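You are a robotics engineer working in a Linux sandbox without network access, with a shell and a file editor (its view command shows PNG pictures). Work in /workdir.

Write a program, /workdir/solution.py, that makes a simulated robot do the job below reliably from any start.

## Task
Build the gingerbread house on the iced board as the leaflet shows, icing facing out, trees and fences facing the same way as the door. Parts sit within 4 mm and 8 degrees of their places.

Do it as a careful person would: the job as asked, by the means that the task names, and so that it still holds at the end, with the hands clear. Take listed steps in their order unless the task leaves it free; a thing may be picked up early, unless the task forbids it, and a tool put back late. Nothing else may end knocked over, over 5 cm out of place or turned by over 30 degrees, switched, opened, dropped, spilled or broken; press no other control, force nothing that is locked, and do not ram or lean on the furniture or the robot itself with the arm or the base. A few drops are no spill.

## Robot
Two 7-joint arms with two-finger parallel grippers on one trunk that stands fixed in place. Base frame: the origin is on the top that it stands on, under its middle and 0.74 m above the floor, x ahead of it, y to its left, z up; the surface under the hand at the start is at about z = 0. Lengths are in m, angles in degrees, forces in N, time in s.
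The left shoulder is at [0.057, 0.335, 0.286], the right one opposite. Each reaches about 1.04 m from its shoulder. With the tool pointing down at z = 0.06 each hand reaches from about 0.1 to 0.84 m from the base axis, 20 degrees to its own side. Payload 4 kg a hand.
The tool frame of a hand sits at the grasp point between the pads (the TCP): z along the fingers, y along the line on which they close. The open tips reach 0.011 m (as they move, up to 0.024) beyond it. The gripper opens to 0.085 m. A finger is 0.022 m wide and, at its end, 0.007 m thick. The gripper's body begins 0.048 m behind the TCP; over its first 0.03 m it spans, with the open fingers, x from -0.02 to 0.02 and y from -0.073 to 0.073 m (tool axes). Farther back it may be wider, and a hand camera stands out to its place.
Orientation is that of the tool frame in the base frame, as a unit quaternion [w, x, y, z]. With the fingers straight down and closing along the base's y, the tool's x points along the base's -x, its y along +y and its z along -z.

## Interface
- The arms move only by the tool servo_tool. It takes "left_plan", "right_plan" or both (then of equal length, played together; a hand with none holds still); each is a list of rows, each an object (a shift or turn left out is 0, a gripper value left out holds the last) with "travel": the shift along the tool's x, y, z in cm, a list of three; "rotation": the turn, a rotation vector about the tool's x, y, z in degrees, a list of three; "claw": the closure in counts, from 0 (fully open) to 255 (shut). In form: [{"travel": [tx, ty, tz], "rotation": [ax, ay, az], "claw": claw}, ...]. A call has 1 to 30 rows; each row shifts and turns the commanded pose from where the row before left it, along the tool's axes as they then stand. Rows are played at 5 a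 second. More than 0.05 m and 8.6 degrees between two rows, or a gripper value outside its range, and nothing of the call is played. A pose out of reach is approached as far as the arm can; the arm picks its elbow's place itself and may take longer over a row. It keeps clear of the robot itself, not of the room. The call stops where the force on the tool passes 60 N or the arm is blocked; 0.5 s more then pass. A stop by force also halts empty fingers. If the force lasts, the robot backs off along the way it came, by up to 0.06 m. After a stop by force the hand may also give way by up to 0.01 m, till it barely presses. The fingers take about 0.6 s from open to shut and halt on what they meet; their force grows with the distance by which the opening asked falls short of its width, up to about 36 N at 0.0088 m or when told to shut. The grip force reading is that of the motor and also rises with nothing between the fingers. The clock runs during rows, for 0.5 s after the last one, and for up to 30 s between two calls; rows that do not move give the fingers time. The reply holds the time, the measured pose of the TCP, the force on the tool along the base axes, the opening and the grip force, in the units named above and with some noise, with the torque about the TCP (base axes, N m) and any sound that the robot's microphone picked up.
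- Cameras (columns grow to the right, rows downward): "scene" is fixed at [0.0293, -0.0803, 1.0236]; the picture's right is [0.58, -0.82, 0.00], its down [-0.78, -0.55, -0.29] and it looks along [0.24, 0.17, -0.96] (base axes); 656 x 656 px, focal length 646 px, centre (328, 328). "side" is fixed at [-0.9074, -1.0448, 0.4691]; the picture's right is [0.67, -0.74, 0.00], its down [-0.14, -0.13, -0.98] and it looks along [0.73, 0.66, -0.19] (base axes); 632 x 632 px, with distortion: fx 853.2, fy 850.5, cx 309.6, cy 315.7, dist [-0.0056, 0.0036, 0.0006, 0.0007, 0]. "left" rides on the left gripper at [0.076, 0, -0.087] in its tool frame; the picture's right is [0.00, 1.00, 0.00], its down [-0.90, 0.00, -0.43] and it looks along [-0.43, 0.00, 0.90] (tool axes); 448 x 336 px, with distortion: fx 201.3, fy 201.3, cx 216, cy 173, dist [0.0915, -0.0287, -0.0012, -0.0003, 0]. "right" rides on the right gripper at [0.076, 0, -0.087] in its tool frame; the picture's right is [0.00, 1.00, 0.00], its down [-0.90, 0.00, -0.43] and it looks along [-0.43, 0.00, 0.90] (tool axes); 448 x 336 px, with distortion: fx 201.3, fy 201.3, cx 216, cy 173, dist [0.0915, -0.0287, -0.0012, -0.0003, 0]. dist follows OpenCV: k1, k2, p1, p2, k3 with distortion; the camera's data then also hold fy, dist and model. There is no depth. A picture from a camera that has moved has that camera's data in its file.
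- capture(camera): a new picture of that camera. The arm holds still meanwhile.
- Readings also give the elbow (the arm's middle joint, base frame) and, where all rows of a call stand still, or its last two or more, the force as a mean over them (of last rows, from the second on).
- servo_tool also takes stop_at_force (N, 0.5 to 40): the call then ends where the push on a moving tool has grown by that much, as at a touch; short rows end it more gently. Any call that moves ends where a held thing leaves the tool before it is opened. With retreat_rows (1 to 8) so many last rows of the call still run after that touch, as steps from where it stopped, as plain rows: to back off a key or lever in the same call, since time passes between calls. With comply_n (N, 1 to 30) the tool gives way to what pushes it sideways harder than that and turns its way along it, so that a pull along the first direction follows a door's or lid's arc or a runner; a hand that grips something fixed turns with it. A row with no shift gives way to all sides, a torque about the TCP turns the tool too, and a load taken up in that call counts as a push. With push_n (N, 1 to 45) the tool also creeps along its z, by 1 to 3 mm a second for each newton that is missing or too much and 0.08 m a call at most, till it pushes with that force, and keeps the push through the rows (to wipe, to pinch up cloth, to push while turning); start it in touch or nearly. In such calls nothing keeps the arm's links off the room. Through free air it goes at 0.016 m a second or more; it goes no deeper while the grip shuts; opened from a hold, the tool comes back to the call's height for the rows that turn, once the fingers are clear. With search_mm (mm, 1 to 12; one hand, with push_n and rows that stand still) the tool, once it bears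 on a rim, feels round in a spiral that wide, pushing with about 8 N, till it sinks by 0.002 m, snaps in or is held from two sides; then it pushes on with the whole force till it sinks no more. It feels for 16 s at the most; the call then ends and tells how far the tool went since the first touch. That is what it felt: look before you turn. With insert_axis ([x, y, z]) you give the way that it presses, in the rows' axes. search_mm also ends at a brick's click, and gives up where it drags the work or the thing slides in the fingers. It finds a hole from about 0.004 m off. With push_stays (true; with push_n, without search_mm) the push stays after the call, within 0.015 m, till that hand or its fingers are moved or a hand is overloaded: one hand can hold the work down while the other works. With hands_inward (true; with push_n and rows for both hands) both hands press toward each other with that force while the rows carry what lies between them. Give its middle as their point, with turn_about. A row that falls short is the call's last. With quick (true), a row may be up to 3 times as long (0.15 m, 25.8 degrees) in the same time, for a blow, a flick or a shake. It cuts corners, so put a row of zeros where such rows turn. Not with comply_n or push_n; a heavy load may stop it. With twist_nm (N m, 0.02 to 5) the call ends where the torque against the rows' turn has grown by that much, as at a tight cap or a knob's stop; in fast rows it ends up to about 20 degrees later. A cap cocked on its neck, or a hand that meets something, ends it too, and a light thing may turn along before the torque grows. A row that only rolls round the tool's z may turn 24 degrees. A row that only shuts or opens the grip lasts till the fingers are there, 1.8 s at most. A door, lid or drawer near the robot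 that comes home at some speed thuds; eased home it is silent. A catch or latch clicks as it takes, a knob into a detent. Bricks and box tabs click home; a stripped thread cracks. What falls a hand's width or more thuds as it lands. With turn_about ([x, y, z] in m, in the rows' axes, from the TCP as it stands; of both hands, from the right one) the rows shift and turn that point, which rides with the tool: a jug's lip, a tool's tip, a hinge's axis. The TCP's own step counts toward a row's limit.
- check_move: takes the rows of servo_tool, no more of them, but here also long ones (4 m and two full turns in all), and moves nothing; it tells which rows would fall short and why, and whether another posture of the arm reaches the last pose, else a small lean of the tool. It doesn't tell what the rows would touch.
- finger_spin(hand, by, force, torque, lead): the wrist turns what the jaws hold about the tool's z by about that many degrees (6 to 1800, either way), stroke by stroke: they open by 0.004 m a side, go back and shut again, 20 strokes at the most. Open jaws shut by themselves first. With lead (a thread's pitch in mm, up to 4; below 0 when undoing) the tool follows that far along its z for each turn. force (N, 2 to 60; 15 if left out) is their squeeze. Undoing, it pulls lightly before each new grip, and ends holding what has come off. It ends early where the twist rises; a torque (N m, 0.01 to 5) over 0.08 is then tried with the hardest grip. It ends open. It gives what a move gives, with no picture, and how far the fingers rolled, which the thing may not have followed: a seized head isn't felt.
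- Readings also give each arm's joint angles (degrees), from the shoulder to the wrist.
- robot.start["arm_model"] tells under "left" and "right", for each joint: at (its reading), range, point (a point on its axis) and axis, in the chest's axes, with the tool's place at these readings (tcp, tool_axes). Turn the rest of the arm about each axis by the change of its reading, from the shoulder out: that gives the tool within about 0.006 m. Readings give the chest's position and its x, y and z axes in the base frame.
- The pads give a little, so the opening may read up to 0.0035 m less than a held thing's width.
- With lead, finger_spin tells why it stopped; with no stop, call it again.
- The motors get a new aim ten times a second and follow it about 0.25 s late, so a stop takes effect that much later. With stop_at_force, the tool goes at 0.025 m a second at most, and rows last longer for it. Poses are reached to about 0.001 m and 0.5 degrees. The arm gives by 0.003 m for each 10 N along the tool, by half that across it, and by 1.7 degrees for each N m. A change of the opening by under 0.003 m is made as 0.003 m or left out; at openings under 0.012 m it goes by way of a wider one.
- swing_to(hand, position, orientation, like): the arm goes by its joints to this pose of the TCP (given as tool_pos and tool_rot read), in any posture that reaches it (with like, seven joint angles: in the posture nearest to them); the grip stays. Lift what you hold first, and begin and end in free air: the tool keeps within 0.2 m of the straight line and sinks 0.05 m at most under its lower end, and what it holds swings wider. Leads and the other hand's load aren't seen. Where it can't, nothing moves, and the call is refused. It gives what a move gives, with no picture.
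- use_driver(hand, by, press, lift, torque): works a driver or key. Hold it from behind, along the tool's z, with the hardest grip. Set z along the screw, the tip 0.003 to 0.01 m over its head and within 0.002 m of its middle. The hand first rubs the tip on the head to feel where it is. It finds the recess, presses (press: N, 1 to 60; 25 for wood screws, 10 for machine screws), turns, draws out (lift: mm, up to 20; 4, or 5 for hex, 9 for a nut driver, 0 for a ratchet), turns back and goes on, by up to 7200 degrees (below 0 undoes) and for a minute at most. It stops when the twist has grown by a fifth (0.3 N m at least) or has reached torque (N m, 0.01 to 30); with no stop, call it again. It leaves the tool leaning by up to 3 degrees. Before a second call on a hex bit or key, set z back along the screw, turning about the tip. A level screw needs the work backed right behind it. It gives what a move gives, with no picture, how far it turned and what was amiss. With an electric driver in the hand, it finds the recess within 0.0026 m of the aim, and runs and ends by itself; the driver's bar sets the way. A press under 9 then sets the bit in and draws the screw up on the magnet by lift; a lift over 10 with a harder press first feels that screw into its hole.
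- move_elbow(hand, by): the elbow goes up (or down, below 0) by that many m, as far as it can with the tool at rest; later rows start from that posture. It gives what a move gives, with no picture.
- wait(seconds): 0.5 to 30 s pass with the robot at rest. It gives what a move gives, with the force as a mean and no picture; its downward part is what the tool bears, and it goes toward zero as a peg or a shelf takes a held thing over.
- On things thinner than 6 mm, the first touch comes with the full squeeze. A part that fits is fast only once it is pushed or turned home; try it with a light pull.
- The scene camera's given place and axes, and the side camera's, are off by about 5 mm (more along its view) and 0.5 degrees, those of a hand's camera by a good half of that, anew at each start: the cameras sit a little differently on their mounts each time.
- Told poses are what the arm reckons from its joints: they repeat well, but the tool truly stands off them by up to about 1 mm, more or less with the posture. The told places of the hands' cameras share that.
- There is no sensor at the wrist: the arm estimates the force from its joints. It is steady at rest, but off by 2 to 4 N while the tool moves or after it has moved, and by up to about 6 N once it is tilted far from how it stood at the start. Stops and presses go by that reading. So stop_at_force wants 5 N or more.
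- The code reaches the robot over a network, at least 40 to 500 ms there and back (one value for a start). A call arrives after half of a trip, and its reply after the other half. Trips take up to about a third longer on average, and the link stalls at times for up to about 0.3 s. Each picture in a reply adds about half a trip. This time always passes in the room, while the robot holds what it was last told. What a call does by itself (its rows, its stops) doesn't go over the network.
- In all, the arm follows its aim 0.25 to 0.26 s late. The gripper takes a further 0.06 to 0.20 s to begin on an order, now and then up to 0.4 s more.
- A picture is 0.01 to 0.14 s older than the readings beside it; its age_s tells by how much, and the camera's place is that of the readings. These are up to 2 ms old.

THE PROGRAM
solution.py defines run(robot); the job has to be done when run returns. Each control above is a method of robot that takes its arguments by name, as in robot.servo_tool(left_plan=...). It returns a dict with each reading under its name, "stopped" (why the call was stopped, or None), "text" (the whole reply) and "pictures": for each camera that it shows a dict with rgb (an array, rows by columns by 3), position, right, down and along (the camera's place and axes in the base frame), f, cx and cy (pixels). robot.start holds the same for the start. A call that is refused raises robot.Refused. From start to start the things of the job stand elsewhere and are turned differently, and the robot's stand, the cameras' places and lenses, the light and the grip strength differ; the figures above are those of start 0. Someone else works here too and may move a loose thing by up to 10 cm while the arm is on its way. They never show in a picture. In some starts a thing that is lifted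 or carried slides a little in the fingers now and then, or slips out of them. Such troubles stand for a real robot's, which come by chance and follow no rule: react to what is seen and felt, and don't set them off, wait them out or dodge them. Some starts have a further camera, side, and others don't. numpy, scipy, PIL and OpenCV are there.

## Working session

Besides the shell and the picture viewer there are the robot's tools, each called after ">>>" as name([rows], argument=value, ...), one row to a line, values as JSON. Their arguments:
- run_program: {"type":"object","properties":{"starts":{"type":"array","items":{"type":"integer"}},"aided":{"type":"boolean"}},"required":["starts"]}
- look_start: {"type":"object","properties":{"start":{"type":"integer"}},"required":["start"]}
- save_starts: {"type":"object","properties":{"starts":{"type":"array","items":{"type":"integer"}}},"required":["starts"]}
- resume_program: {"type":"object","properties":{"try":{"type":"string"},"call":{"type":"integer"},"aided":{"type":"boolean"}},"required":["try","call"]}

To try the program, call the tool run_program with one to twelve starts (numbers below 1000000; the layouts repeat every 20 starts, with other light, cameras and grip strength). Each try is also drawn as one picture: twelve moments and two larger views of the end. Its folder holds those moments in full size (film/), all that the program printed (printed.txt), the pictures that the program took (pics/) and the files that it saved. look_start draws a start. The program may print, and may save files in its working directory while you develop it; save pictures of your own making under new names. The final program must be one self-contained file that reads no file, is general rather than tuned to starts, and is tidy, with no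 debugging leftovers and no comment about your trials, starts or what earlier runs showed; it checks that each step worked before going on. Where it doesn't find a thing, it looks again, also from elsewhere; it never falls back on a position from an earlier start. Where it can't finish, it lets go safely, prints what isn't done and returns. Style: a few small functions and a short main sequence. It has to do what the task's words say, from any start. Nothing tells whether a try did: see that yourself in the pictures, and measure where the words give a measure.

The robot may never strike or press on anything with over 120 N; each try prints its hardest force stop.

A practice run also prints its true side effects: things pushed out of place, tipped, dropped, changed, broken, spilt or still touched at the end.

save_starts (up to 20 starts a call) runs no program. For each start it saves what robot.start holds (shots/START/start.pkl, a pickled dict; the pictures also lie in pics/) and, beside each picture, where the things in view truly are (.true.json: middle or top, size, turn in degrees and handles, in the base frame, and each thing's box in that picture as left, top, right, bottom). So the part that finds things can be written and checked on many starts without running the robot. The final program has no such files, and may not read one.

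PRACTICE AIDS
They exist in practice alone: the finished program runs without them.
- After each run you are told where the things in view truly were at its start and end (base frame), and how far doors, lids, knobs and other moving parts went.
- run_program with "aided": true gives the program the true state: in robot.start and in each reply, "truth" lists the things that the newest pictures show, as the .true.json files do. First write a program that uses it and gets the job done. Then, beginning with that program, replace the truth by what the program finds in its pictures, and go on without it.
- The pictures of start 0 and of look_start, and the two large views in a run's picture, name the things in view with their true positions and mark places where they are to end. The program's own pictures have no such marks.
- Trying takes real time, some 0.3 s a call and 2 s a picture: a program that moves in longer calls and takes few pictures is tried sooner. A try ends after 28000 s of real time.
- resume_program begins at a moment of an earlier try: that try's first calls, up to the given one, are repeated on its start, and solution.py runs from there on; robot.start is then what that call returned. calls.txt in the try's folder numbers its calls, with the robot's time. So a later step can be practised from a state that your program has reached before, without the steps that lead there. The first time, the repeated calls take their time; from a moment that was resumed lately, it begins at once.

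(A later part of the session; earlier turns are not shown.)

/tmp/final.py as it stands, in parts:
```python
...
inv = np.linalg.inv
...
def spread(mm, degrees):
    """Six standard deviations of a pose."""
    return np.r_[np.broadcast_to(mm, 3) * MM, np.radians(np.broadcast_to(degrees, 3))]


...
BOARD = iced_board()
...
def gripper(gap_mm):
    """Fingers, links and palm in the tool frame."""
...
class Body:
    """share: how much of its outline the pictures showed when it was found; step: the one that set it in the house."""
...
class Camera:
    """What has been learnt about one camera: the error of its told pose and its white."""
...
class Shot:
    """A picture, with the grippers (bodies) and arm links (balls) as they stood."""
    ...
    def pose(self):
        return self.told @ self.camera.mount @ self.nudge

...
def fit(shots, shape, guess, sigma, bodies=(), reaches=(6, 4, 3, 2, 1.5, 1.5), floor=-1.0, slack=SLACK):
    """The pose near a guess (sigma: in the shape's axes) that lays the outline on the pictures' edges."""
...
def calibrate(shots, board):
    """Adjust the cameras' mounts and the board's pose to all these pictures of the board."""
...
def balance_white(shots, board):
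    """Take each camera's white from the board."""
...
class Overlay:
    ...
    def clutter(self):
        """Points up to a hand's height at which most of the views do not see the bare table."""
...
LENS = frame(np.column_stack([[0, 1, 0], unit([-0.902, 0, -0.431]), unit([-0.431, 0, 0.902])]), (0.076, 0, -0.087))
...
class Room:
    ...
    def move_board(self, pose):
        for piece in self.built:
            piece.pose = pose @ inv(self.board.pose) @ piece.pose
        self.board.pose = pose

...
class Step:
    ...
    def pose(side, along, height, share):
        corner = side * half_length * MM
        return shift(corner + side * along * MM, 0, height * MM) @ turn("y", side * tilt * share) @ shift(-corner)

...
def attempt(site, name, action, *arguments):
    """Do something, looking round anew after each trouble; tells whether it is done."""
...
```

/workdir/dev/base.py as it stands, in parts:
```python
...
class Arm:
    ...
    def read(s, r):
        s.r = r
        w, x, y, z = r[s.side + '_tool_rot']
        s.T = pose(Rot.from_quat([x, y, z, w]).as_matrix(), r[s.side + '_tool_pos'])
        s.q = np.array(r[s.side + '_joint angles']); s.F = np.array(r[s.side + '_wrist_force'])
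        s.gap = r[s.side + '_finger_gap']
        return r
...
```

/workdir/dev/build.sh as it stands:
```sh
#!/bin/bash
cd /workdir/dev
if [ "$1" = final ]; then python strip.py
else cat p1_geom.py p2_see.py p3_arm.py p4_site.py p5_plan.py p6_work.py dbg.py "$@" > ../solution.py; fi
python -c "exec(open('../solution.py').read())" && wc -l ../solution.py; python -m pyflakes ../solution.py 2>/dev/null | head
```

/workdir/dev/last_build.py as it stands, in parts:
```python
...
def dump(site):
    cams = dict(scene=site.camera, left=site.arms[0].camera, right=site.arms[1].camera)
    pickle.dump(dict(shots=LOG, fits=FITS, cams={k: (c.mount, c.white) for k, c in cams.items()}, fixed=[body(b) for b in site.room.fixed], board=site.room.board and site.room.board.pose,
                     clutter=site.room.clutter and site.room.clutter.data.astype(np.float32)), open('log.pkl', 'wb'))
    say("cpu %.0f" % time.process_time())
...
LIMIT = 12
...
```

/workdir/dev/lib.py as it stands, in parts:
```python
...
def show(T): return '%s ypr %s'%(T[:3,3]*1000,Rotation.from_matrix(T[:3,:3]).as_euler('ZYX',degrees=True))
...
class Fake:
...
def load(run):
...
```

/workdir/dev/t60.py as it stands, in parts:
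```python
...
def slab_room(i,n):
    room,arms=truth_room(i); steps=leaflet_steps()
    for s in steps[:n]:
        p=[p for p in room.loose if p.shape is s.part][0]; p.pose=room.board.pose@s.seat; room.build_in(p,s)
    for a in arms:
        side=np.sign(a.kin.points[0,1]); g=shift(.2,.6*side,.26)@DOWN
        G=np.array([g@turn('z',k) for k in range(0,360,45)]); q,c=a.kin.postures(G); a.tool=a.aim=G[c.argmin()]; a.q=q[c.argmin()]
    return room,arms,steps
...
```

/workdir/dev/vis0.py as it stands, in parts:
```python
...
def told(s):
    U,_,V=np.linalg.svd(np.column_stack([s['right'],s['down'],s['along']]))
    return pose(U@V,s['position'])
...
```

>>> run_program(starts=[121,140,141,142,143,144,145,146])

```text
start 121: the program ran to its end; ended at 1270 s after 704 calls; force stops 0; side effects: none; picture: runs/059_start121/film.png
truly, at the start (base frame, m): iced board middle [0.239, -0.138, 0.009], turned -88.0 degrees; door gable middle [0.371, 0.052, 0.059], turned -94.0 degrees; window gable middle [0.381, 0.192, 0.059], turned -94.0 degrees; gingerbread wall middle [0.321, 0.196, 0.038], turned -94.0 degrees; biscuit tree middle [0.289, -0.318, 0.041], turned -85.0 degrees; biscuit fence middle [0.232, -0.352, 0.025], turned -85.0 degrees; gingerbread wall middle [0.311, 0.056, 0.038], turned -94.0 degrees; biscuit tree middle [0.296, -0.394, 0.041], turned -85.0 degrees; biscuit fence middle [0.241, -0.451, 0.025], turned -85.0 degrees; red lollipop middle [0.393, -0.328, 0.008], turned -69.0 degrees; roof slab middle [0.056, 0.182, 0.012], turned -15.0 degrees; roof slab middle [0.184, 0.031, 0.012], turned -77.0 degrees; biscuit chimney middle [0.404, -0.4, 0.019], turned -86.0 degrees; gingerbread leaflet middle [0.529,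 -0.13, 0.133], turned -90.0 degrees; chilled dough log middle [0.315, -0.55, 0.04], turned -90.0 degrees; press leaflet middle [0.529, -0.77, 0.133], turned -90.0 degrees
truly, at the end (base frame, m): iced board middle [0.239, -0.138, 0.009], turned -88.0 degrees; door gable middle [0.228, -0.138, 0.059], turned -89.0 degrees; window gable middle [0.319, -0.136, 0.059], turned 91.0 degrees; gingerbread wall middle [0.275, -0.179, 0.038], turned 2.0 degrees; biscuit tree middle [0.185, -0.074, 0.041], turned -88.0 degrees; biscuit fence middle [0.143, -0.089, 0.025], turned -88.0 degrees; gingerbread wall middle [0.273, -0.095, 0.038], turned -178.0 degrees; biscuit tree middle [0.189, -0.206, 0.041], turned -88.0 degrees; biscuit fence middle [0.146, -0.192, 0.025], turned -88.0 degrees; red lollipop middle [0.19, -0.166, 0.04], turned 46.0 degrees; roof slab middle [0.275, -0.171, 0.098], turned 91.0 degrees; roof slab middle [0.272, -0.102, 0.098], turned -89.0 degrees; biscuit chimney middle [0.274, -0.137, 0.128], turned -89.0 degrees; piston rod middle [0.175, -0.64, 0.05], turned -90.0 degrees; star disc middle [0.175, -0.568, 0.033], turned -90.0 degrees; clear barrel middle [0.315, -0.64, 0.05], turned -90.0 degrees
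The house is built.

start 140: the program ran to its end; ended at 1412 s after 707 calls; force stops 0; side effects: none; picture: runs/059_start140/film.png
truly, at the start (base frame, m): iced board middle [0.346, 0.009, 0.009], turned -92.0 degrees; door gable middle [0.467, 0.25, 0.059], turned -86.0 degrees; window gable middle [0.458, 0.39, 0.059], turned -86.0 degrees; gingerbread wall middle [0.398, 0.386, 0.038], turned -86.0 degrees; biscuit tree middle [0.42, -0.169, 0.041], turned -115.0 degrees; biscuit fence middle [0.353, -0.169, 0.025], turned -115.0 degrees; gingerbread wall middle [0.407, 0.247, 0.038], turned -86.0 degrees; biscuit tree middle [0.387, -0.238, 0.041], turned -115.0 degrees; biscuit fence middle [0.311, -0.26, 0.025], turned -115.0 degrees; red lollipop middle [0.184, -0.1, 0.008], turned 176.0 degrees; roof slab middle [0.218, 0.361, 0.012], turned -126.0 degrees; roof slab middle [0.193, 0.206, 0.012], turned -164.0 degrees; biscuit chimney middle [0.487, -0.165, 0.019], turned -147.0 degrees; biscuit rack middle [0.433, 0.318, 0.009], turned -86.0 degrees; gingerbread leaflet middle [0.629, 0.02, 0.133], turned -90.0 degrees; biscuit rack middle [0.359, -0.227, 0.009], turned -115.0 degrees
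truly, at the end (base frame, m): iced board middle [0.346, 0.009, 0.009], turned -92.0 degrees; door gable middle [0.336, 0.009, 0.059], turned -92.0 degrees; window gable middle [0.426, 0.005, 0.059], turned 88.0 degrees; gingerbread wall middle [0.38, -0.034, 0.038], turned -2.0 degrees; biscuit tree middle [0.297, 0.076, 0.041], turned -92.0 degrees; biscuit fence middle [0.255, 0.065, 0.025], turned -92.0 degrees; gingerbread wall middle [0.383, 0.049, 0.038], turned 177.0 degrees; biscuit tree middle [0.291, -0.055, 0.041], turned -92.0 degrees; biscuit fence middle [0.25, -0.039, 0.025], turned -92.0 degrees; red lollipop middle [0.294, -0.015, 0.04], turned 57.0 degrees; roof slab middle [0.381, -0.027, 0.098], turned -93.0 degrees; roof slab middle [0.383, 0.041, 0.098], turned 87.0 degrees; biscuit chimney middle [0.382, 0.007, 0.128], turned -93.0 degrees; piston rod middle [0.275, -0.49, 0.05], turned -90.0 degrees; white piston middle [0.275, -0.73, 0.014], turned -90.0 degrees; press foot middle [0.365, -0.62, 0.013], turned -90.0 degrees
left roof slab: the roof slab is not where it was
The house is built.

start 141: the program ran to its end; ended at 1294 s after 657 calls; force stops 0; side effects: none; picture: runs/059_start141/film.png
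truly, at the start (base frame, m): iced board middle [0.239, -0.138, 0.009], turned -88.0 degrees; door gable middle [0.371, 0.052, 0.059], turned -94.0 degrees; window gable middle [0.381, 0.192, 0.059], turned -94.0 degrees; gingerbread wall middle [0.321, 0.196, 0.038], turned -94.0 degrees; biscuit tree middle [0.289, -0.318, 0.041], turned -85.0 degrees; biscuit fence middle [0.232, -0.352, 0.025], turned -85.0 degrees; gingerbread wall middle [0.311, 0.056, 0.038], turned -94.0 degrees; biscuit tree middle [0.296, -0.394, 0.041], turned -85.0 degrees; biscuit fence middle [0.241, -0.451, 0.025], turned -85.0 degrees; red lollipop middle [0.393, -0.328, 0.008], turned -69.0 degrees; roof slab middle [0.056, 0.182, 0.012], turned -15.0 degrees; roof slab middle [0.184, 0.031, 0.012], turned -77.0 degrees; biscuit chimney middle [0.404, -0.4, 0.019], turned -86.0 degrees; gingerbread leaflet middle [0.529, -0.13, 0.133], turned -90.0 degrees; chilled dough log middle [0.315, -0.55, 0.04], turned -90.0 degrees; press leaflet middle [0.529, -0.77, 0.133], turned -90.0 degrees
truly, at the end (base frame, m): iced board middle [0.239, -0.138, 0.009], turned -88.0 degrees; door gable middle [0.229, -0.138, 0.059], turned -89.0 degrees; window gable middle [0.319, -0.135, 0.059], turned 92.0 degrees; gingerbread wall middle [0.274, -0.179, 0.038], turned 2.0 degrees; biscuit tree middle [0.185, -0.074, 0.041], turned -88.0 degrees; biscuit fence middle [0.143, -0.089, 0.025], turned -88.0 degrees; gingerbread wall middle [0.272, -0.095, 0.038], turned -178.0 degrees; biscuit tree middle [0.189, -0.205, 0.041], turned -88.0 degrees; biscuit fence middle [0.146, -0.192, 0.025], turned -88.0 degrees; red lollipop middle [0.19, -0.167, 0.04], turned 46.0 degrees; roof slab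 middle [0.275, -0.171, 0.098], turned 92.0 degrees; roof slab middle [0.273, -0.102, 0.098], turned -88.0 degrees; biscuit chimney middle [0.273, -0.136, 0.128], turned -88.0 degrees; piston rod middle [0.175, -0.64, 0.05], turned -90.0 degrees; star disc middle [0.175, -0.568, 0.033], turned -90.0 degrees; clear barrel middle [0.315, -0.64, 0.05], turned -90.0 degrees
The house is built.

start 142: the program ran to its end; ended at 1942 s after 845 calls; force stops 0; side effects: none; picture: runs/059_start142/film.png
truly, at the start (base frame, m): iced board middle [0.228, -0.131, 0.009], turned -97.0 degrees; door gable middle [0.353, 0.076, 0.059], turned -96.0 degrees; window gable middle [0.367, 0.216, 0.059], turned -96.0 degrees; gingerbread wall middle [0.307, 0.222, 0.038], turned -96.0 degrees; biscuit tree middle [0.297, -0.314, 0.041], turned -102.0 degrees; biscuit fence middle [0.233, -0.33, 0.025], turned -102.0 degrees; gingerbread wall middle [0.293, 0.082, 0.038], turned -96.0 degrees; biscuit tree middle [0.282, -0.389, 0.041], turned -102.0 degrees; biscuit fence middle [0.213, -0.428, 0.025], turned -102.0 degrees; red lollipop middle [0.429, -0.382, 0.008], turned 82.0 degrees; roof slab middle [0.157, 0.186, 0.012], turned -88.0 degrees; roof slab middle [0.169, 0.042, 0.012], turned -83.0 degrees; biscuit chimney middle [0.056, -0.204, 0.019], turned 21.0 degrees; gingerbread leaflet middle [0.519, -0.117, 0.133], turned -92.0 degrees; biscuit rack middle [0.33, 0.149, 0.009], turned -96.0 degrees; chilled dough log middle [0.315, -0.55, 0.04], turned -90.0 degrees
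truly, at the end (base frame, m): iced board middle [0.228, -0.131, 0.009], turned -97.0 degrees; door gable middle [0.218, -0.13, 0.059], turned -97.0 degrees; window gable middle [0.308, -0.142, 0.059], turned 83.0 degrees; gingerbread wall middle [0.258, -0.177, 0.038], turned -7.0 degrees; biscuit tree middle [0.185, -0.059, 0.041], turned -97.0 degrees; biscuit fence middle [0.141, -0.067, 0.025], turned -97.0 degrees; gingerbread wall middle [0.268, -0.095, 0.038], turned 173.0 degrees; biscuit tree middle [0.168, -0.19, 0.041], turned -97.0 degrees; biscuit fence middle [0.128, -0.17, 0.025], turned -97.0 degrees; red lollipop middle [0.173, -0.151, 0.04], turned 70.0 degrees; roof slab middle [0.258, -0.17, 0.098], turned -98.0 degrees; roof slab middle [0.267, -0.102, 0.098], turned -98.0 degrees; biscuit chimney middle [0.263, -0.136, 0.128], turned 82.0 degrees; piston rod middle [0.175, -0.64, 0.05], turned -90.0 degrees; star disc middle [0.175, -0.568, 0.033], turned -90.0 degrees; clear barrel middle [0.315, -0.64, 0.05], turned -90.0 degrees
right roof slab: the roof slab is not where it was
The house is built.

start 143: the program ran to its end; ended at 1286 s after 708 calls; force stops 0; side effects: none; picture: runs/059_start143/film.png
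truly, at the start (base frame, m): iced board middle [0.357, -0.027, 0.009], turned -92.0 degrees; door gable middle [0.468, 0.205, 0.059], turned -95.0 degrees; window gable middle [0.48, 0.344, 0.059], turned -95.0 degrees; gingerbread wall middle [0.42, 0.35, 0.038], turned -95.0 degrees; biscuit tree middle [0.415, -0.182, 0.041], turned -90.0 degrees; biscuit fence middle [0.355, -0.21, 0.025], turned -90.0 degrees; gingerbread wall middle [0.409, 0.21, 0.038], turned -95.0 degrees; biscuit tree middle [0.415, -0.258, 0.041], turned -90.0 degrees; biscuit fence middle [0.355, -0.31, 0.025], turned -90.0 degrees; red lollipop middle [0.542, -0.375, 0.008], turned -109.0 degrees; roof slab middle [0.24, 0.293, 0.012], turned 66.0 degrees; roof slab middle [0.265, 0.158, 0.012], turned -57.0 degrees; biscuit chimney middle [0.23, -0.242, 0.019], turned -150.0 degrees; biscuit rack middle [0.444, 0.277, 0.009], turned -95.0 degrees; biscuit rack middle [0.385, -0.26, 0.009], turned -90.0 degrees; chilled dough log middle [0.415, -0.45, 0.04], turned -90.0 degrees
truly, at the end (base frame, m): iced board middle [0.357, -0.027, 0.009], turned -92.0 degrees; door gable middle [0.346, -0.026, 0.059], turned -92.0 degrees; window gable middle [0.437, -0.03, 0.059], turned 88.0 degrees; gingerbread wall middle [0.391, -0.07, 0.038], turned -2.0 degrees; biscuit tree middle [0.307, 0.041, 0.041], turned -92.0 degrees; biscuit fence middle [0.265, 0.029, 0.025], turned -92.0 degrees; gingerbread wall middle [0.393, 0.013, 0.038], turned 178.0 degrees; biscuit tree middle [0.302, -0.09, 0.041], turned -92.0 degrees; biscuit fence middle [0.261, -0.075, 0.025], turned -92.0 degrees; red lollipop middle [0.305, -0.051, 0.04], turned 58.0 degrees; roof slab middle [0.391, -0.063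, 0.098], turned 87.0 degrees; roof slab middle [0.393, 0.006, 0.098], turned -93.0 degrees; biscuit chimney middle [0.392, -0.028, 0.128], turned -93.0 degrees; piston rod middle [0.275, -0.54, 0.05], turned -90.0 degrees; star disc middle [0.275, -0.468, 0.033], turned -90.0 degrees; parts holder middle [0.275, -0.5, 0.016], turned -90.0 degrees
The house is built.

start 144: the program ran to its end; ended at 1468 s after 693 calls; force stops 0; side effects: none; picture: runs/059_start144/film.png
truly, at the start (base frame, m): iced board middle [0.391, -0.034, 0.009], turned -85.0 degrees; door gable middle [0.404, 0.189, 0.059], turned -90.0 degrees; window gable middle [0.403, 0.329, 0.059], turned -90.0 degrees; gingerbread wall middle [0.343, 0.328, 0.038], turned -90.0 degrees; biscuit tree middle [0.381, -0.213, 0.041], turned -85.0 degrees; biscuit fence middle [0.324, -0.246, 0.025], turned -85.0 degrees; gingerbread wall middle [0.344, 0.188, 0.038], turned -90.0 degrees; biscuit tree middle [0.388, -0.289, 0.041], turned -85.0 degrees; biscuit fence middle [0.332, -0.346, 0.025], turned -85.0 degrees; red lollipop middle [0.513, -0.325, 0.008], turned 113.0 degrees; roof slab middle [0.242, 0.359, 0.012], turned -156.0 degrees; roof slab middle [0.23, 0.174, 0.012], turned 136.0 degrees; biscuit chimney middle [0.183, -0.325, 0.019], turned 82.0 degrees; chilled dough log middle [0.415, -0.45, 0.04], turned -90.0 degrees; biscuit rack middle [0.358, -0.294, 0.009], turned -85.0 degrees; biscuit rack middle [0.374, 0.258, 0.009], turned -90.0 degrees
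truly, at the end (base frame, m): iced board middle [0.391, -0.034, 0.009], turned -85.0 degrees; door gable middle [0.381, -0.034, 0.059], turned -85.0 degrees; window gable middle [0.471, -0.027, 0.059], turned 95.0 degrees; gingerbread wall middle [0.43, -0.072, 0.038], turned 5.0 degrees; biscuit tree middle [0.333, 0.027, 0.041], turned -85.0 degrees; biscuit fence middle [0.293, 0.01, 0.025], turned -85.0 degrees; gingerbread wall middle [0.422, 0.01, 0.038], turned -175.0 degrees; biscuit tree middle [0.345, -0.104, 0.041], turned -85.0 degrees; biscuit fence middle [0.302, -0.094, 0.025], turned -85.0 degrees; red lollipop middle [0.342, -0.065, 0.04], turned 64.0 degrees; roof slab middle [0.429, -0.065, 0.098], turned -85.0 degrees; roof slab middle [0.423, 0.004, 0.098], turned 95.0 degrees; biscuit chimney middle [0.426, -0.031, 0.128], turned 95.0 degrees; piston rod middle [0.275, -0.54, 0.05], turned -90.0 degrees; star disc middle [0.275, -0.468, 0.033], turned -90.0 degrees; parts holder middle [0.275, -0.5, 0.016], turned -90.0 degrees
The house is built.

start 145: the program ran to its end; ended at 1599 s after 710 calls; force stops 0; side effects: none; picture: runs/059_start145/film.png
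truly, at the start (base frame, m): iced board middle [0.365, -0.03, 0.009], turned -90.0 degrees; door gable middle [0.462, 0.175, 0.059], turned -92.0 degrees; window gable middle [0.467, 0.315, 0.059], turned -92.0 degrees; gingerbread wall middle [0.407, 0.316, 0.038], turned -92.0 degrees; biscuit tree middle [0.34, -0.177, 0.041], turned -59.0 degrees; biscuit fence middle [0.303, -0.232, 0.025], turned -59.0 degrees; gingerbread wall middle [0.402, 0.176, 0.038], turned -92.0 degrees; biscuit tree middle [0.379, -0.243, 0.041], turned -59.0 degrees; biscuit fence middle [0.355, -0.318, 0.025], turned -59.0 degrees; red lollipop middle [0.488, -0.24, 0.008], turned -14.0 degrees; roof slab middle [0.142, 0.198, 0.012], turned 145.0 degrees; roof slab middle [0.284, 0.14, 0.012], turned -91.0 degrees; biscuit chimney middle [0.196, -0.148, 0.019], turned -137.0 degrees; biscuit rack middle [0.435, 0.246, 0.009], turned -92.0 degrees; gingerbread leaflet middle [0.629, -0.03, 0.133], turned -90.0 degrees; biscuit rack middle [0.354, -0.26, 0.009], turned -59.0 degrees
truly, at the end (base frame, m): iced board middle [0.365, -0.03, 0.009], turned -90.0 degrees; door gable middle [0.355, -0.03, 0.059], turned -90.0 degrees; window gable middle [0.445, -0.03, 0.059], turned 90.0 degrees; gingerbread wall middle [0.401, -0.072, 0.038], turned 0.0 degrees; biscuit tree middle [0.313, 0.035, 0.041], turned -90.0 degrees; biscuit fence middle [0.27, 0.022, 0.025], turned -90.0 degrees; gingerbread wall middle [0.399, 0.011, 0.038], turned -180.0 degrees; biscuit tree middle [0.313, -0.096, 0.041], turned -90.0 degrees; biscuit fence middle [0.271, -0.081, 0.025], turned -90.0 degrees; red lollipop middle [0.313, -0.056, 0.04], turned 60.0 degrees; roof slab middle [0.4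, -0.064, 0.098], turned -90.0 degrees; roof slab middle [0.4, 0.004, 0.098], turned -90.0 degrees; biscuit chimney middle [0.399, -0.03, 0.128], turned -90.0 degrees; piston rod middle [0.275, -0.54, 0.05], turned -90.0 degrees; star disc middle [0.275, -0.468, 0.033], turned -90.0 degrees; parts holder middle [0.275, -0.5, 0.016], turned -90.0 degrees
right roof slab: the roof slab is not where it was
The house is built.

start 146: the program ran to its end; ended at 1404 s after 665 calls; force stops 0; side effects: none; picture: runs/059_start146/film.png
truly, at the start (base frame, m): iced board middle [0.4, -0.019, 0.009], turned -88.0 degrees; door gable middle [0.468, 0.196, 0.059], turned -94.0 degrees; window gable middle [0.478, 0.336, 0.059], turned -94.0 degrees; gingerbread wall middle [0.418, 0.34, 0.038], turned -94.0 degrees; biscuit tree middle [0.39, -0.171, 0.041], turned -83.0 degrees; biscuit fence middle [0.334, -0.206, 0.025], turned -83.0 degrees; gingerbread wall middle [0.408, 0.2, 0.038], turned -94.0 degrees; biscuit tree middle [0.4, -0.246, 0.041], turned -83.0 degrees; biscuit fence middle [0.347, -0.305, 0.025], turned -83.0 degrees; red lollipop middle [0.515, -0.367, 0.008], turned -70.0 degrees; roof slab middle [0.208, 0.293, 0.012], turned 158.0 degrees; roof slab middle [0.275, 0.15, 0.012], turned -93.0 degrees; biscuit chimney middle [0.224, -0.209, 0.019], turned 50.0 degrees; biscuit rack middle [0.443, 0.268, 0.009], turned -94.0 degrees; gingerbread leaflet middle [0.628, 0.01, 0.133], turned -90.0 degrees; biscuit rack middle [0.37, -0.252, 0.009], turned -83.0 degrees
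truly, at the end (base frame, m): iced board middle [0.4, -0.019, 0.009], turned -88.0 degrees; door gable middle [0.39, -0.02, 0.059], turned -88.0 degrees; window gable middle [0.48, -0.017, 0.059], turned 92.0 degrees; gingerbread wall middle [0.437, -0.059, 0.038], turned 2.0 degrees; biscuit tree middle [0.346, 0.045, 0.041], turned -88.0 degrees; biscuit fence middle [0.305, 0.03, 0.025], turned -88.0 degrees; gingerbread wall middle [0.434, 0.024, 0.038], turned -178.0 degrees; biscuit tree middle [0.351, -0.087, 0.041], turned -88.0 degrees; biscuit fence middle [0.309, -0.073, 0.025], turned -88.0 degrees; red lollipop middle [0.349, -0.047, 0.04], turned 62.0 degrees; roof slab middle [0.437, -0.053, 0.098], turned 92.0 degrees; roof slab middle [0.434, 0.016, 0.098], turned -88.0 degrees; biscuit chimney middle [0.436, -0.018, 0.128], turned 92.0 degrees; piston rod middle [0.275, -0.54, 0.05], turned -90.0 degrees; star disc middle [0.275, -0.468, 0.033], turned -90.0 degrees; parts holder middle [0.275, -0.5, 0.016], turned -90.0 degrees
The house is built.
```

```bash
cd /workdir/dev; cat chk.py; ls ends | tail -5; ls ../runs/059_start140; head -c 600 ends/$(ls ends | tail -1)
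```

```text
import re,sys,numpy as np
SE={'door gable':[(0,-10,59,0)],'window gable':[(0,80,59,180)],'gingerbread wall':[(41.5,35,38,90),(-41.5,35,38,-90)],
'biscuit tree':[(66,-52,41,0),(-66,-52,41,0)],'biscuit fence':[(52,-94,25,0),(-52,-94,25,0)],'red lollipop':[(26,-52,40,None)],
'roof slab':[(34.5,35,98,'h'),(-34.5,35,98,'h')],'biscuit chimney':[(0,35,128,'h')]}
for line in open(sys.argv[1]):
    if not line.strip(): continue
    tag,rest=line.split(' ',1)
    it=[(n.strip(),np.array(eval(p))*1000,float(t)) for n,p,t in re.findall(r'([a-z ]+) middle (\[.*?\]), turned (-?[\d.]+)',rest)]
    _,b,bt=[i for i in it if i[0]=='iced board'][0]
    a=np.radians(bt);R=np.array([[np.cos(a),-np.sin(a)],[np.sin(a),np.cos(a)]])
    out=[]
    for n,p,t in it:
        if n not in SE: continue
        q=np.r_[R.T@(p[:2]-b[:2]),p[2]]
        s=min(SE[n],key=lambda s:np.linalg.norm(q-s[:3]))
        d=np.linalg.norm(q-np.array(s[:3],float))
        e=0 if s[3] is None else ((t-bt+90)%180-90 if s[3]=='h' else (t-bt-s[3]+180)%360-180)
        out.append((d,abs(e),n))
    print(tag,len(out),'pieces; worst %.1f mm (%s), worst %.0f deg'%(max(out)[0],max(out)[2],max(o[1] for o in out)))
051.txt
calls.txt
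film
film.png
pics
printed.txt
solution.py
110 iced board middle [0.404, 0.02, 0.009], turned -90.0 degrees; door gable middle [0.393, 0.02, 0.059], turned -90.0 degrees; window gable middle [0.484, 0.02, 0.059], turned 90.0 degrees; gingerbread wall middle [0.438, -0.022, 0.038], turned 0.0 degrees; biscuit tree middle [0.352, 0.086, 0.041], turned -90.0 degrees; biscuit fence middle [0.31, 0.073, 0.025], turned -90.0 degrees; gingerbread wall middle [0.439, 0.062, 0.038], turned -180.0 degrees; biscuit tree middle [0.352, -0.046, 0.041], turned -90.0 degrees; biscuit fence middle [0.309, -0.031, 0.025], turned -90.0 degrees; red loll
```

View /workdir/runs/059_start142/film.png

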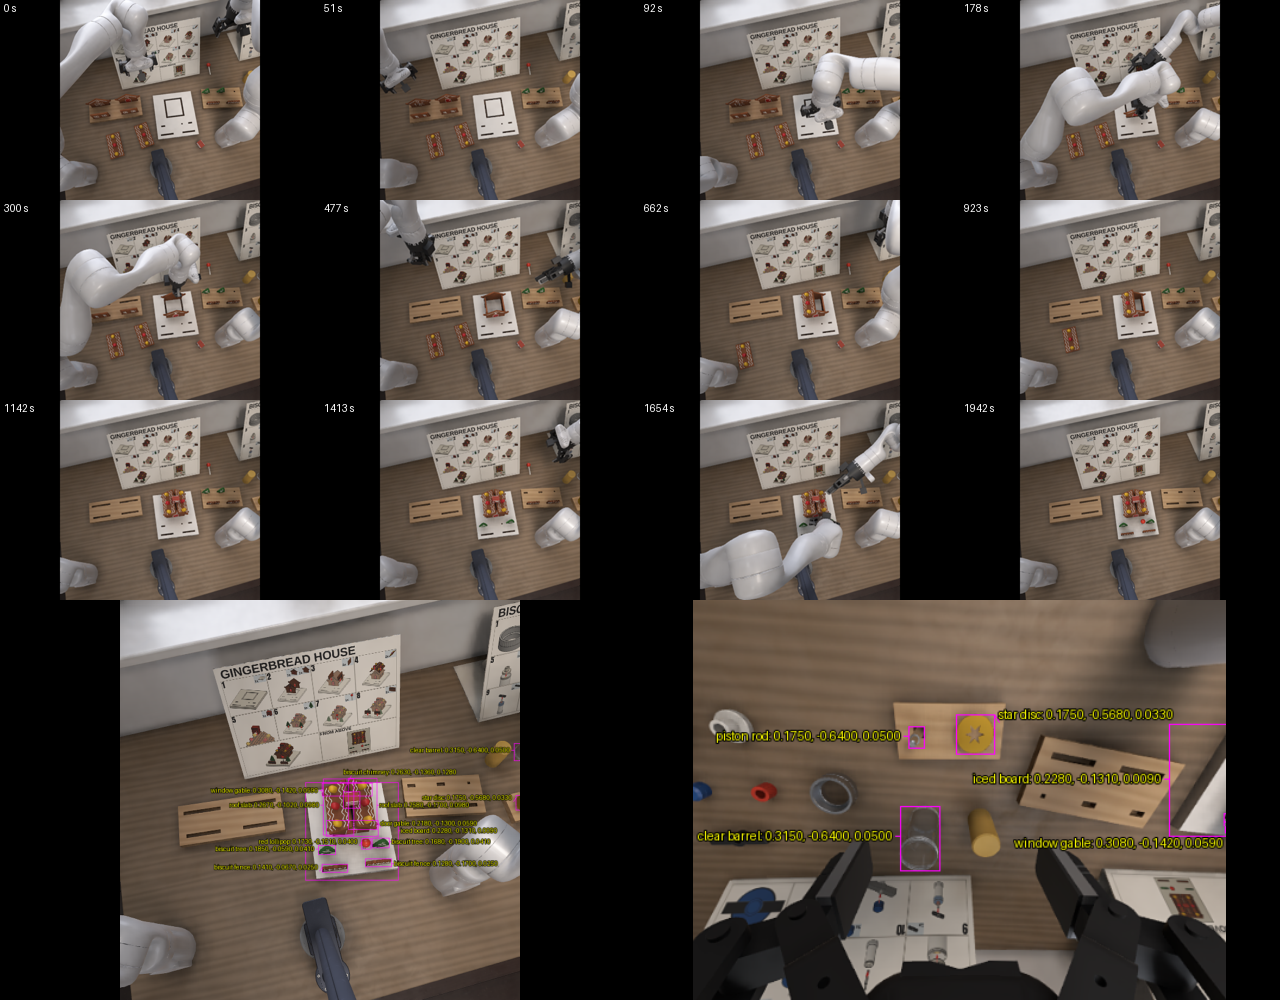

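```bash
cd /workdir/dev; cat > mk.py <<'EOF'
import sys
N=['iced board','door gable','window gable','gingerbread wall','biscuit tree','biscuit fence','gingerbread wall','biscuit tree','biscuit fence','red lollipop','roof slab','roof slab','biscuit chimney']
for l in sys.stdin:
    if l.strip():
        tag,rest=l.split(':'); P=[list(map(float,p.split())) for p in rest.split(',')]; assert len(P)==13
        print(tag,'; '.join('%s middle %s, turned %.1f degrees'%(n,[v/1000 for v in p[:3]],p[3]) for n,p in zip(N,P)))
EOF
python mk.py > ends/059.txt <<'EOF'
121: 239 -138 9 -88,228 -138 59 -89,319 -136 59 91,275 -179 38 2,185 -74 41 -88,143 -89 25 -88,273 -95 38 -178,189 -206 41 -88,146 -192 25 -88,190 -166 40 46,275 -171 98 91,272 -102 98 -89,274 -137 128 -89
140: 346 9 9 -92,336 9 59 -92,426 5 59 88,380 -34 38 -2,297 76 41 -92,255 65 25 -92,383 49 38 177,291 -55 41 -92,250 -39 25 -92,294 -15 40 57,381 -27 98 -93,383 41 98 87,382 7 128 -93
141: 239 -138 9 -88,229 -138 59 -89,319 -135 59 92,274 -179 38 2,185 -74 41 -88,143 -89 25 -88,272 -95 38 -178,189 -205 41 -88,146 -192 25 -88,190 -167 40 46,275 -171 98 92,273 -102 98 -88,273 -136 128 -88
142: 228 -131 9 -97,218 -130 59 -97,308 -142 59 83,258 -177 38 -7,185 -59 41 -97,141 -67 25 -97,268 -95 38 173,168 -190 41 -97,128 -170 25 -97,173 -151 40 70,258 -170 98 -98,267 -102 98 -98,263 -136 128 82
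143: 357 -27 9 -92,346 -26 59 -92,437 -30 59 88,391 -70 38 -2,307 41 41 -92,265 29 25 -92,393 13 38 178,302 -90 41 -92,261 -75 25 -92,305 -51 40 58,391 -63 98 87,393 6 98 -93,392 -28 128 -93
144: 391 -34 9 -85,381 -34 59 -85,471 -27 59 95,430 -72 38 5,333 27 41 -85,293 10 25 -85,422 10 38 -175,345 -104 41 -85,302 -94 25 -85,342 -65 40 64,429 -65 98 -85,423 4 98 95,426 -31 128 95
145: 365 -30 9 -90,355 -30 59 -90,445 -30 59 90,401 -72 38 0,313 35 41 -90,270 22 25 -90,399 11 38 -180,313 -96 41 -90,271 -81 25 -90,313 -56 40 60,400 -64 98 -90,400 4 98 -90,399 -30 128 -90
146: 400 -19 9 -88,390 -20 59 -88,480 -17 59 92,437 -59 38 2,346 45 41 -88,305 30 25 -88,434 24 38 -178,351 -87 41 -88,309 -73 25 -88,349 -47 40 62,437 -53 98 92,434 16 98 -88,436 -18 128 92
EOF
python chk.py ends/059.txt; cat res.sh; ls r*.py; cat r.py; cat dbg.py | head -150; cat ../runs/058_start121/printed.txt; grep -n capture ../runs/058_start121/calls.txt | grep scene
```

```text
121 12 pieces; worst 2.1 mm (red lollipop), worst 1 deg
140 12 pieces; worst 1.5 mm (roof slab), worst 1 deg
141 12 pieces; worst 2.4 mm (red lollipop), worst 1 deg
142 12 pieces; worst 1.4 mm (window gable), worst 1 deg
143 12 pieces; worst 1.4 mm (biscuit tree), worst 1 deg
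144 12 pieces; worst 0.9 mm (door gable), worst 0 deg
145 12 pieces; worst 1.1 mm (gingerbread wall), worst 0 deg
146 12 pieces; worst 1.7 mm (biscuit fence), worst 0 deg
#!/bin/bash
# res.sh RUN N LIMIT : build a version that resumes from state N of RUN
cd /workdir/dev; echo "RESUME = '/workdir/runs/$1/state$2.pkl'; LIMIT = $3" > r.py; ./build.sh r.py
python -c "import pickle; print('call', pickle.load(open('/workdir/runs/$1/state$2.pkl','rb'))['calls'])"
r.py
RESUME = '/workdir/runs/052_start116/state9.pkl'; LIMIT = 1
def begin(site, steps, begin=begin):
    begin(site, steps); site.up_to_date = False
def put_right(*a): pass


import pickle, time
np.set_printoptions(precision=2, suppress=True, linewidth=220)
LOG, FITS, STATE = [], [], {"t": 0, "truth": [], "calls": 0}
STOP_AT_TROUBLE = False
def show(T): return '%s ypr %s' % ((T[:3, 3] * 1000).round(1), Rotation.from_matrix(T[:3, :3]).as_euler('ZYX', degrees=True).round(1))
Match.__repr__ = lambda m: "%s %d/%d" % (m.pose is not None and show(m.pose), m.met, m.due)
def say(*a):
    line = ' '.join(map(str, ('%4.0f #%d p%d' % (STATE["t"], STATE["calls"], len(LOG)), *a)))
    open('say.txt', 'a').write(line + '\n')
    if any(k in line for k in ('!!', 'MISSING', 'cpu')): print(line[:110], flush=True)
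NAMES = {id(s): n for n, s in list(globals().items()) if isinstance(s, Shape)}
def body(b): return (NAMES.get(id(b.shape)) or [g for g in range(100) if gripper(g) is b.shape][0], b.pose.copy())
def keep(shot, tag):
    shot.index = len(LOG)
    LOG.append(dict(tag=tag, told=shot.told, png=cv2.imencode('.png', shot.rgb.astype(np.uint8))[1], focal=shot.focal, centre=shot.centre, dist=shot.dist,
                    hands=[body(b) for b in shot.hands], balls=shot.balls, room=[body(b) for b in STATE["site"].room.pieces()] if "site" in STATE else []))
def note_fit(shots, part, guess, pose, room):
    FITS.append(dict(shots=[s.index for s in shots], nudges=[s.nudge for s in shots], part=NAMES[id(part)], guess=guess, pose=pose, board=room.board.pose.copy(), pieces=[body(b) for b in room.pieces()]))
def dump(site):
    cams = dict(scene=site.camera, left=site.arms[0].camera, right=site.arms[1].camera)
    pickle.dump(dict(shots=LOG, fits=FITS, cams={k: (c.mount, c.white) for k, c in cams.items()}, fixed=[body(b) for b in site.room.fixed], board=site.room.board and site.room.board.pose,
                     clutter=site.room.clutter and site.room.clutter.data.astype(np.float32)), open('log.pkl', 'wb'))
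    say("cpu %.0f" % time.process_time())
def heard(arm):
    r = arm.reply; STATE["t"] = r["time"]
    lines = [l for l in r["text"].splitlines() if "heard" in l]
    if lines or r["stopped"]: say("  !!", arm.side, r["stopped"], lines)
import os
RESUME = os.environ.get("RESUME") or None
def unbody(b): return Body(globals()[b[0]], b[1])
def wrap(robot):
    class Spy:
        def __getattr__(self, name):
            f = getattr(robot, name)
            if name not in ("servo_tool", "capture", "swing_to", "wait"): return f
            def call(**k):
                STATE["calls"] += 1
                r = f(**k)
                if "truth" in r: STATE["truth"] = merge(r["truth"], STATE["truth"])
                return r
            return call
    spy = Spy(); spy.start = robot.start
    if RESUME:
        STATE["saved"] = pickle.load(open(RESUME, 'rb')); STATE["calls"] = STATE["saved"]["calls"]
        spy.start = {**STATE["saved"]["start"], **{k: v for k, v in spy.wait(seconds=0.5).items() if k != "pictures"}}
    STATE["start"] = {k: v for k, v in spy.start.items()}; STATE["truth"] = spy.start.get("truth", [])
    return spy
def merge(new, old):
    keep_old = [u for u in old if not any(t["name"] == u["name"] for t in new) or (sum(t["name"] == u["name"] for t in new) < sum(t["name"] == u["name"] for t in old)
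                and min(norm(np.subtract(t["centre"], u["centre"])) for t in new if t["name"] == u["name"]) == max(min(norm(np.subtract(t["centre"], v["centre"])) for t in new if t["name"] == u["name"]) for v in old if v["name"] == u["name"]))]
    return new + keep_old
def save_state(site):
    r = site.room
    if r.clutter is None: return
    pickle.dump(dict(start=STATE["start"], calls=STATE["calls"], claws=[a.claw for a in site.arms], clutter=r.clutter.data.astype(np.float32),
                     cams=[(c.mount, c.white) for c in (site.camera, site.arms[0].camera, site.arms[1].camera)], shares=[b.share for b in r.loose],
                     **{k: [body(b) for b in v] for k, v in dict(loose=r.loose, built=r.built, fixed=r.fixed[1:], two=[r.board, r.unseen]).items()}), open('state%d.pkl' % len(r.built), 'wb'))
def begin(site, steps):
    STATE["site"] = site
    if RESUME:
        def restore():
            d, r = STATE["saved"], site.room
            r.loose, r.built, more, (r.board, r.unseen) = [[unbody(b) for b in d[k]] for k in ("loose", "built", "fixed", "two")]
            r.fixed += more; r.clutter = cKDTree(d["clutter"])
            for b, s in zip(r.loose, d["shares"]): b.share = s
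            for c, (m, w) in zip((site.camera, site.arms[0].camera, site.arms[1].camera), d["cams"]): c.mount, c.white = m, w
            for a, c in zip(site.arms, d["claws"]): a.claw = c
            for b, s in zip(r.built, steps): b.step = s
            del steps[:len(r.built)]
            del steps[LIMIT:]
        restore(); site.surveyed = site.up_to_date = True
LIMIT = 12
def error(site, piece):
    ts = [t for t in STATE["truth"] if piece.shape.name.split()[-1] in t["name"]]
    if not ts: return ''
    t = min(ts, key=lambda t: norm(piece.middle - t["centre"]))
    return 'err %s tilt %s' % (((piece.middle - t["centre"]) * 1000).round(1), t.get("tilt"))
def state(arm, tag=''):
    r = arm.reply
    say('    [%s] %s F=%s gap=%.1f grip=%.1f' % (tag, show(inv(arm.aim) @ arm.tool), r[arm.side + '_wrist_force'], arm.gap * 1000, arm.grip))
def audit(site):
    ts = STATE["truth"]; b = [t for t in ts if t["name"] == "iced board"]
    if not b: return ''
    B = shift(*b[0]["centre"][:2], 0.018) @ turn("z", b[0]["yaw"]); out = []
    for step in leaflet_steps()[:len(site.room.built)]:
        c = carry(B @ step.seat, step.part.middle)
        t = min([t for t in ts if step.part.name.split()[-1] in t["name"]], key=lambda t: norm(c - t["centre"]))
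        out.append('%s%s/%s' % (step.part.name[:2], ((t["centre"] - c) * 1000).round().astype(int), t["tilt"]))
    return ' '.join(out)
left roof slab: the roof slab is not where it was
left roof slab: no hand can take the roof slab
left roof slab: no hand can take the roof slab
left roof slab: no hand can take the roof slab
left roof slab: no hand can take the roof slab
left roof slab: no hand can take the roof slab
Not done: left roof slab, right roof slab, chimney, left tree, right tree, lollipop, left fence, right fence
```

```bash
cd /workdir/dev; grep -l "state9\|state%d" *.py | head; f=$(grep -l "052_start116" *.py | grep -v '^r.py' | tail -3); for x in $f; do echo "## $x"; cat $x; done | head -80; head -5 ../runs/058_start121/calls.txt; wc -l ../runs/058_start121/calls.txt; grep -n -i scene ../runs/058_start121/calls.txt | head -20; ls ../runs/058_start121/pics | head -8
```

```text
dbg.py
last_build.py
mk116.py
r.py
## mk116.py
exec(open('t116.py').read().split("B=inv(b)")[0])
NAMES={id(s):n for n,s in list(globals().items()) if isinstance(s,Shape)}
def body(b): return (NAMES[id(b.shape)],b.pose.copy())
cam=shots.__defaults__[0]; r=room
pickle.dump(dict(start=Fake(116).start,calls=515,claws=[1,1],clutter=r.clutter.data.astype(np.float32),cams=[(cam[k].mount,cam[k].white) for k in ('scene','left','right')],shares=[.7]*len(r.loose),
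  **{k:[body(b) for b in v] for k,v in dict(loose=r.loose,built=r.built,fixed=r.fixed[1:],two=[r.board,r.unseen]).items()}),open('/workdir/runs/052_start116/state9.pkl','wb'))
## t116.py
exec(open('tl.py').read().split("if __name__")[0])
import json,os
from PIL import Image
room,arms,steps,lol=built_room(16)
def shots(ns,cam={k:Camera(spread(3,.4)) for k in ('left','right','scene')}):
    out=[]
    for n in ns:
        f=glob.glob(f'/workdir/runs/052_start116/pics/{n}_*.png')[0]; tag=f[:-4].split('_')[-1]; d=json.load(open(f[:-3]+'json')); d['rgb']=np.array(Image.open(f))[...,:3]
        s=Shot(d,cam[tag],[],np.zeros((0,4)))
        if tag!='scene': s.hands=[Body(gripper(16),s.told@inv(LENS))]
        out.append(s)
    return out
sets=[[571,573,575,577,579,582,584,588,592,594,596,598,600,602,604],[614,618,620,622,624,626,629,633,635,637,639,641,643,645,647],[661,665,668,670,672,674,676,680,683,688,690,692,694,696,698]]
S=[shots(s) for s in sets]
b=calibrate(S[0]+S[1],room.board.pose); balance_white(S[0]+S[1]+S[2],b); room.move_board(b); print(show(b))
site=Site(Fake(16)); site.room=room; site.surveyed=True
room.loose.remove(lol)
B=inv(b)
for s in S:
    ov=Overlay(s,room.fixed[:2]+room.pieces())
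    for p in site.candidates(ov,LOLLIPOP,1,[]): print('%.2f'%p.share,carry(B@p.pose,LOLLIPOP.ball)*1000,(B@p.pose)[:3,3]*1000,[overlap(p,o) for o in room.pieces()].count(True))
## t57.py
exec(open('t116.py').read().split("sets=")[0])
import os
ns=sorted(int(os.path.basename(f)[:3]) for f in glob.glob('/workdir/runs/052_start116/pics/*.png'))
ns=['%03d'%n for n in ns if 3<n<60][:17]; print(ns)
S=shots(ns)
for s in S:
    if s.hands: s.hands=[Body(gripper(85),s.told@inv(LENS))]
b=calibrate(S,room.board.pose); balance_white(S,b); print({k:c.white for k,c in shots.__defaults__[0].items()})
for s in S[3:]:
    r,g,bl=np.log(cv2.GaussianBlur(s.rgb/s.camera.white.astype(np.float32),(0,0),1.2)+5).transpose(2,0,1); free=s.covered([])==0
    print(np.median((r-g)[free]).round(3),s.bare()[free].mean().round(2),end=' | ')
1 1.7 s capture
2 3.3 s servo_tool
3 4.7 s servo_tool
4 4.8 s capture
5 4.9 s capture
500 ../runs/058_start121/calls.txt
000_left.json
000_left.png
000_right.json
000_right.png
000_scene.json
000_scene.png
000_side.json
000_side.png
```

```bash
cd /workdir/dev; ls ../runs/058_start121/pics/*.png | sed 's/.*\///; s/.png//' | tr '\n' ' '; echo; sed -n '255,300p' ../runs/058_start121/calls.txt | tr '\n' ';'; ls ../shots
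```

```text
000_left 000_right 000_scene 000_side 001_scene 004_left 005_right 011_scene 018_left 020_left 023_left 025_left 028_left 031_left 033_left 037_right 042_right 045_right 047_right 050_right 053_right 055_right 062_left 069_left 088_left 089_right 091_left 092_right 097_left 098_right 100_left 101_right 104_left 105_right 113_left 120_left 142_left 143_right 145_left 146_right 153_left 154_right 156_left 157_right 160_left 161_right 167_left 176_right 189_right 190_left 193_right 194_left 200_right 201_left 203_right 204_left 207_right 208_left 216_left 221_left 237_left 238_right 240_left 241_right 247_left 248_right 250_left 251_right 254_left 255_right 266_right 268_right 273_right 279_left 288_right 298_left 303_left 307_left 309_left 311_left 313_left 315_left 320_right 324_right 328_right 330_right 332_right 335_right 337_right 339_scene 344_left 353_left 357_left 362_left 364_left 366_left 368_left 370_left 373_right 377_right 381_right 383_right 386_right 388_right 390_right 392_scene 395_left 404_left 408_left 412_left 414_left 416_left 419_left 421_left 424_right 428_right 432_right 434_right 436_right 438_right 440_right 442_scene 445_left 454_left 458_left 462_left 464_left 466_left 468_left 470_left 474_right 478_right 482_right 484_right 486_right 488_right 490_right 492_scene 495_left 505_left 509_left 513_left 515_left 517_left 519_left 521_left 524_right 529_right 533_right 535_right 537_right 539_right 541_right 543_scene 546_left 
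255 523.9 s servo_tool;256 527.3 s swing_to;257 530.5 s swing_to;258 533.0 s swing_to;259 535.3 s swing_to;260 537.4 s swing_to;261 537.5 s capture;262 538.6 s servo_tool;263 541.2 s swing_to;264 542.0 s servo_tool;265 542.0 s capture;266 543.2 s servo_tool;267 554.5 s swing_to;268 555.2 s servo_tool;269 555.3 s capture;270 559.4 s swing_to;271 559.5 s capture;272 561.5 s swing_to;273 561.6 s capture;274 566.3 s swing_to;275 566.3 s capture;276 568.9 s swing_to;277 569.0 s capture;278 571.8 s swing_to;279 576.8 s swing_to;280 577.5 s servo_tool;281 577.6 s capture;282 579.2 s servo_tool;283 582.0 s swing_to;284 583.0 s servo_tool;285 583.0 s capture;286 584.5 s servo_tool;287 589.3 s swing_to;288 590.3 s servo_tool;289 590.3 s capture;290 594.9 s swing_to;291 595.0 s capture;292 597.7 s swing_to;293 597.8 s capture;294 603.2 s swing_to;295 603.3 s capture;296 605.9 s swing_to;297 605.9 s capture;298 608.8 s swing_to;299 608.8 s capture;300 642.4 s swing_to;0
1
10
11
115
116
12
13
14
15
16
17
18
19
2
3
4
5
6
7
8
9
900
901
902
903
904
905
906
907
908
909
910
911
912
913
914
915
916
917
918
919
```

>>> save_starts(starts=[121])

```text
shots/121: start.pkl, pics/000_scene.true.json, pics/000_right.true.json, pics/000_left.true.json, pics/000_side.true.json
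```

```bash
cd /workdir/dev; cat > mk121.py <<'EOF'
exec(open('t60.py').read().split('\nif __name__')[0])
from PIL import Image
room,arms,steps=slab_room(1,4)
cam={k:Camera(spread(3,.4)) for k in ('left','right')}; cam['scene']=Camera(spread(8,.6))
def shots(ns):
    out=[]
    for n in ns:
        f=glob.glob(f'/workdir/runs/058_start121/pics/{n:03d}_*.png')[0]; tag=f[:-4].split('_')[-1]; d=json.load(open(f[:-3]+'json')); d['rgb']=np.array(Image.open(f))[...,:3]
        s=Shot(d,cam[tag],[],np.zeros((0,4)))
        if tag!='scene': s.hands=[Body(gripper(85),s.told@inv(LENS))]
        out.append(s)
    return out
S=shots([11,18,20,23,25,28,31,33,37,42,45,47,50,53,55])
m=fit(S[:1],BOARD,room.board.pose,spread(9,[.5,.5,5]),[],reaches=(9,6,4,3,2,2)); print(m.met,m.due)
cam['scene'].mount=inv(S[0].told)@room.board.pose@inv(m.pose)@S[0].told
b=calibrate(S,room.board.pose); balance_white(S,b); room.move_board(b); print(show(b),[(show(c.mount),c.white) for c in cam.values()])
NAMES={id(s):n for n,s in list(globals().items()) if isinstance(s,Shape)}
def body(b): return (NAMES[id(b.shape)],b.pose.copy())
r=room
pickle.dump(dict(start=Fake(121).start,calls=285,claws=[1,1],clutter=r.clutter.data.astype(np.float32),cams=[(cam[k].mount,cam[k].white) for k in ('scene','left','right')],shares=[.7]*len(r.loose),
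  **{k:[body(b) for b in v] for k,v in dict(loose=r.loose,built=r.built,fixed=r.fixed[1:],two=[r.board,r.unseen]).items()}),open('/workdir/runs/058_start121/state4.pkl','wb'))
EOF
python mk121.py; cat > r.py <<'EOF'
RESUME = '/workdir/runs/058_start121/state4.pkl'; LIMIT = 2
def begin(site, steps, begin=begin):
    begin(site, steps); site.up_to_date = False
def put_right(*a): pass
def build(site, steps):
    for step in steps: attempt(site, step.name, carry_out, step)
EOF
./build.sh r.py
```

```text
498.0 498.0
[ 239.03 -137.86   18.12] ypr [-88.25   0.02   0.01] [('[-0.16  0.77 -2.72] ypr [-0.02  0.12  0.02]', array([1.03, 1.  , 0.98], dtype=float32)), ('[-1.29 -2.45  6.28] ypr [-0.27  0.2   0.23]', array([1.06, 1.  , 0.95], dtype=float32)), ('[-0.41  1.39  2.04] ypr [ 0.49  0.04 -0.08]', array([1.03, 1.  , 0.97], dtype=float32))]
2056 ../solution.py
```

>>> resume_program(try="058_start121", call=285)

```text
start 121: the program ran to its end; ended at 877 s after 168 calls; force stops 0; side effects: none; picture: runs/061_start121/film.png
truly, at the start (base frame, m): iced board middle [0.239, -0.138, 0.009], turned -88.0 degrees; door gable middle [0.371, 0.052, 0.059], turned -94.0 degrees; window gable middle [0.381, 0.192, 0.059], turned -94.0 degrees; gingerbread wall middle [0.321, 0.196, 0.038], turned -94.0 degrees; biscuit tree middle [0.289, -0.318, 0.041], turned -85.0 degrees; biscuit fence middle [0.232, -0.352, 0.025], turned -85.0 degrees; gingerbread wall middle [0.311, 0.056, 0.038], turned -94.0 degrees; biscuit tree middle [0.296, -0.394, 0.041], turned -85.0 degrees; biscuit fence middle [0.241, -0.451, 0.025], turned -85.0 degrees; red lollipop middle [0.393, -0.328, 0.008], turned -69.0 degrees; roof slab middle [0.056, 0.182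, 0.012], turned -15.0 degrees; roof slab middle [0.184, 0.031, 0.012], turned -77.0 degrees; biscuit chimney middle [0.404, -0.4, 0.019], turned -86.0 degrees; gingerbread leaflet middle [0.529, -0.13, 0.133], turned -90.0 degrees; chilled dough log middle [0.315, -0.55, 0.04], turned -90.0 degrees; press leaflet middle [0.529, -0.77, 0.133], turned -90.0 degrees
truly, at the end (base frame, m): iced board middle [0.239, -0.138, 0.009], turned -88.0 degrees; door gable middle [0.228, -0.137, 0.059], turned -89.0 degrees; window gable middle [0.319, -0.136, 0.059], turned 92.0 degrees; gingerbread wall middle [0.274, -0.178, 0.038], turned 2.0 degrees; biscuit tree middle [0.289, -0.318, 0.041], turned -85.0 degrees; biscuit fence middle [0.232, -0.352, 0.025], turned -85.0 degrees; gingerbread wall middle [0.272, -0.095, 0.038], turned -178.0 degrees; biscuit tree middle [0.296, -0.394, 0.041], turned -85.0 degrees; biscuit fence middle [0.241, -0.451, 0.025], turned -85.0 degrees; red lollipop middle [0.393, -0.328, 0.008], turned -69.0 degrees; roof slab middle [0.275, -0.171, 0.098], turned 91.0 degrees; roof slab middle [0.272, -0.102, 0.098], turned -89.0 degrees; biscuit chimney middle [0.404, -0.4, 0.019], turned -86.0 degrees; piston rod middle [0.175, -0.64, 0.05], turned -90.0 degrees; star disc middle [0.175, -0.568, 0.033], turned -90.0 degrees; clear barrel middle [0.315, -0.64, 0.05], turned -90.0 degrees
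 877 #453 p35 cpu 52
The house is built.
```

```bash
cd /workdir/dev; ./build.sh final; cmp ../solution.py final_v4.py && echo same
```

```text
1912 ../solution.py
same
```

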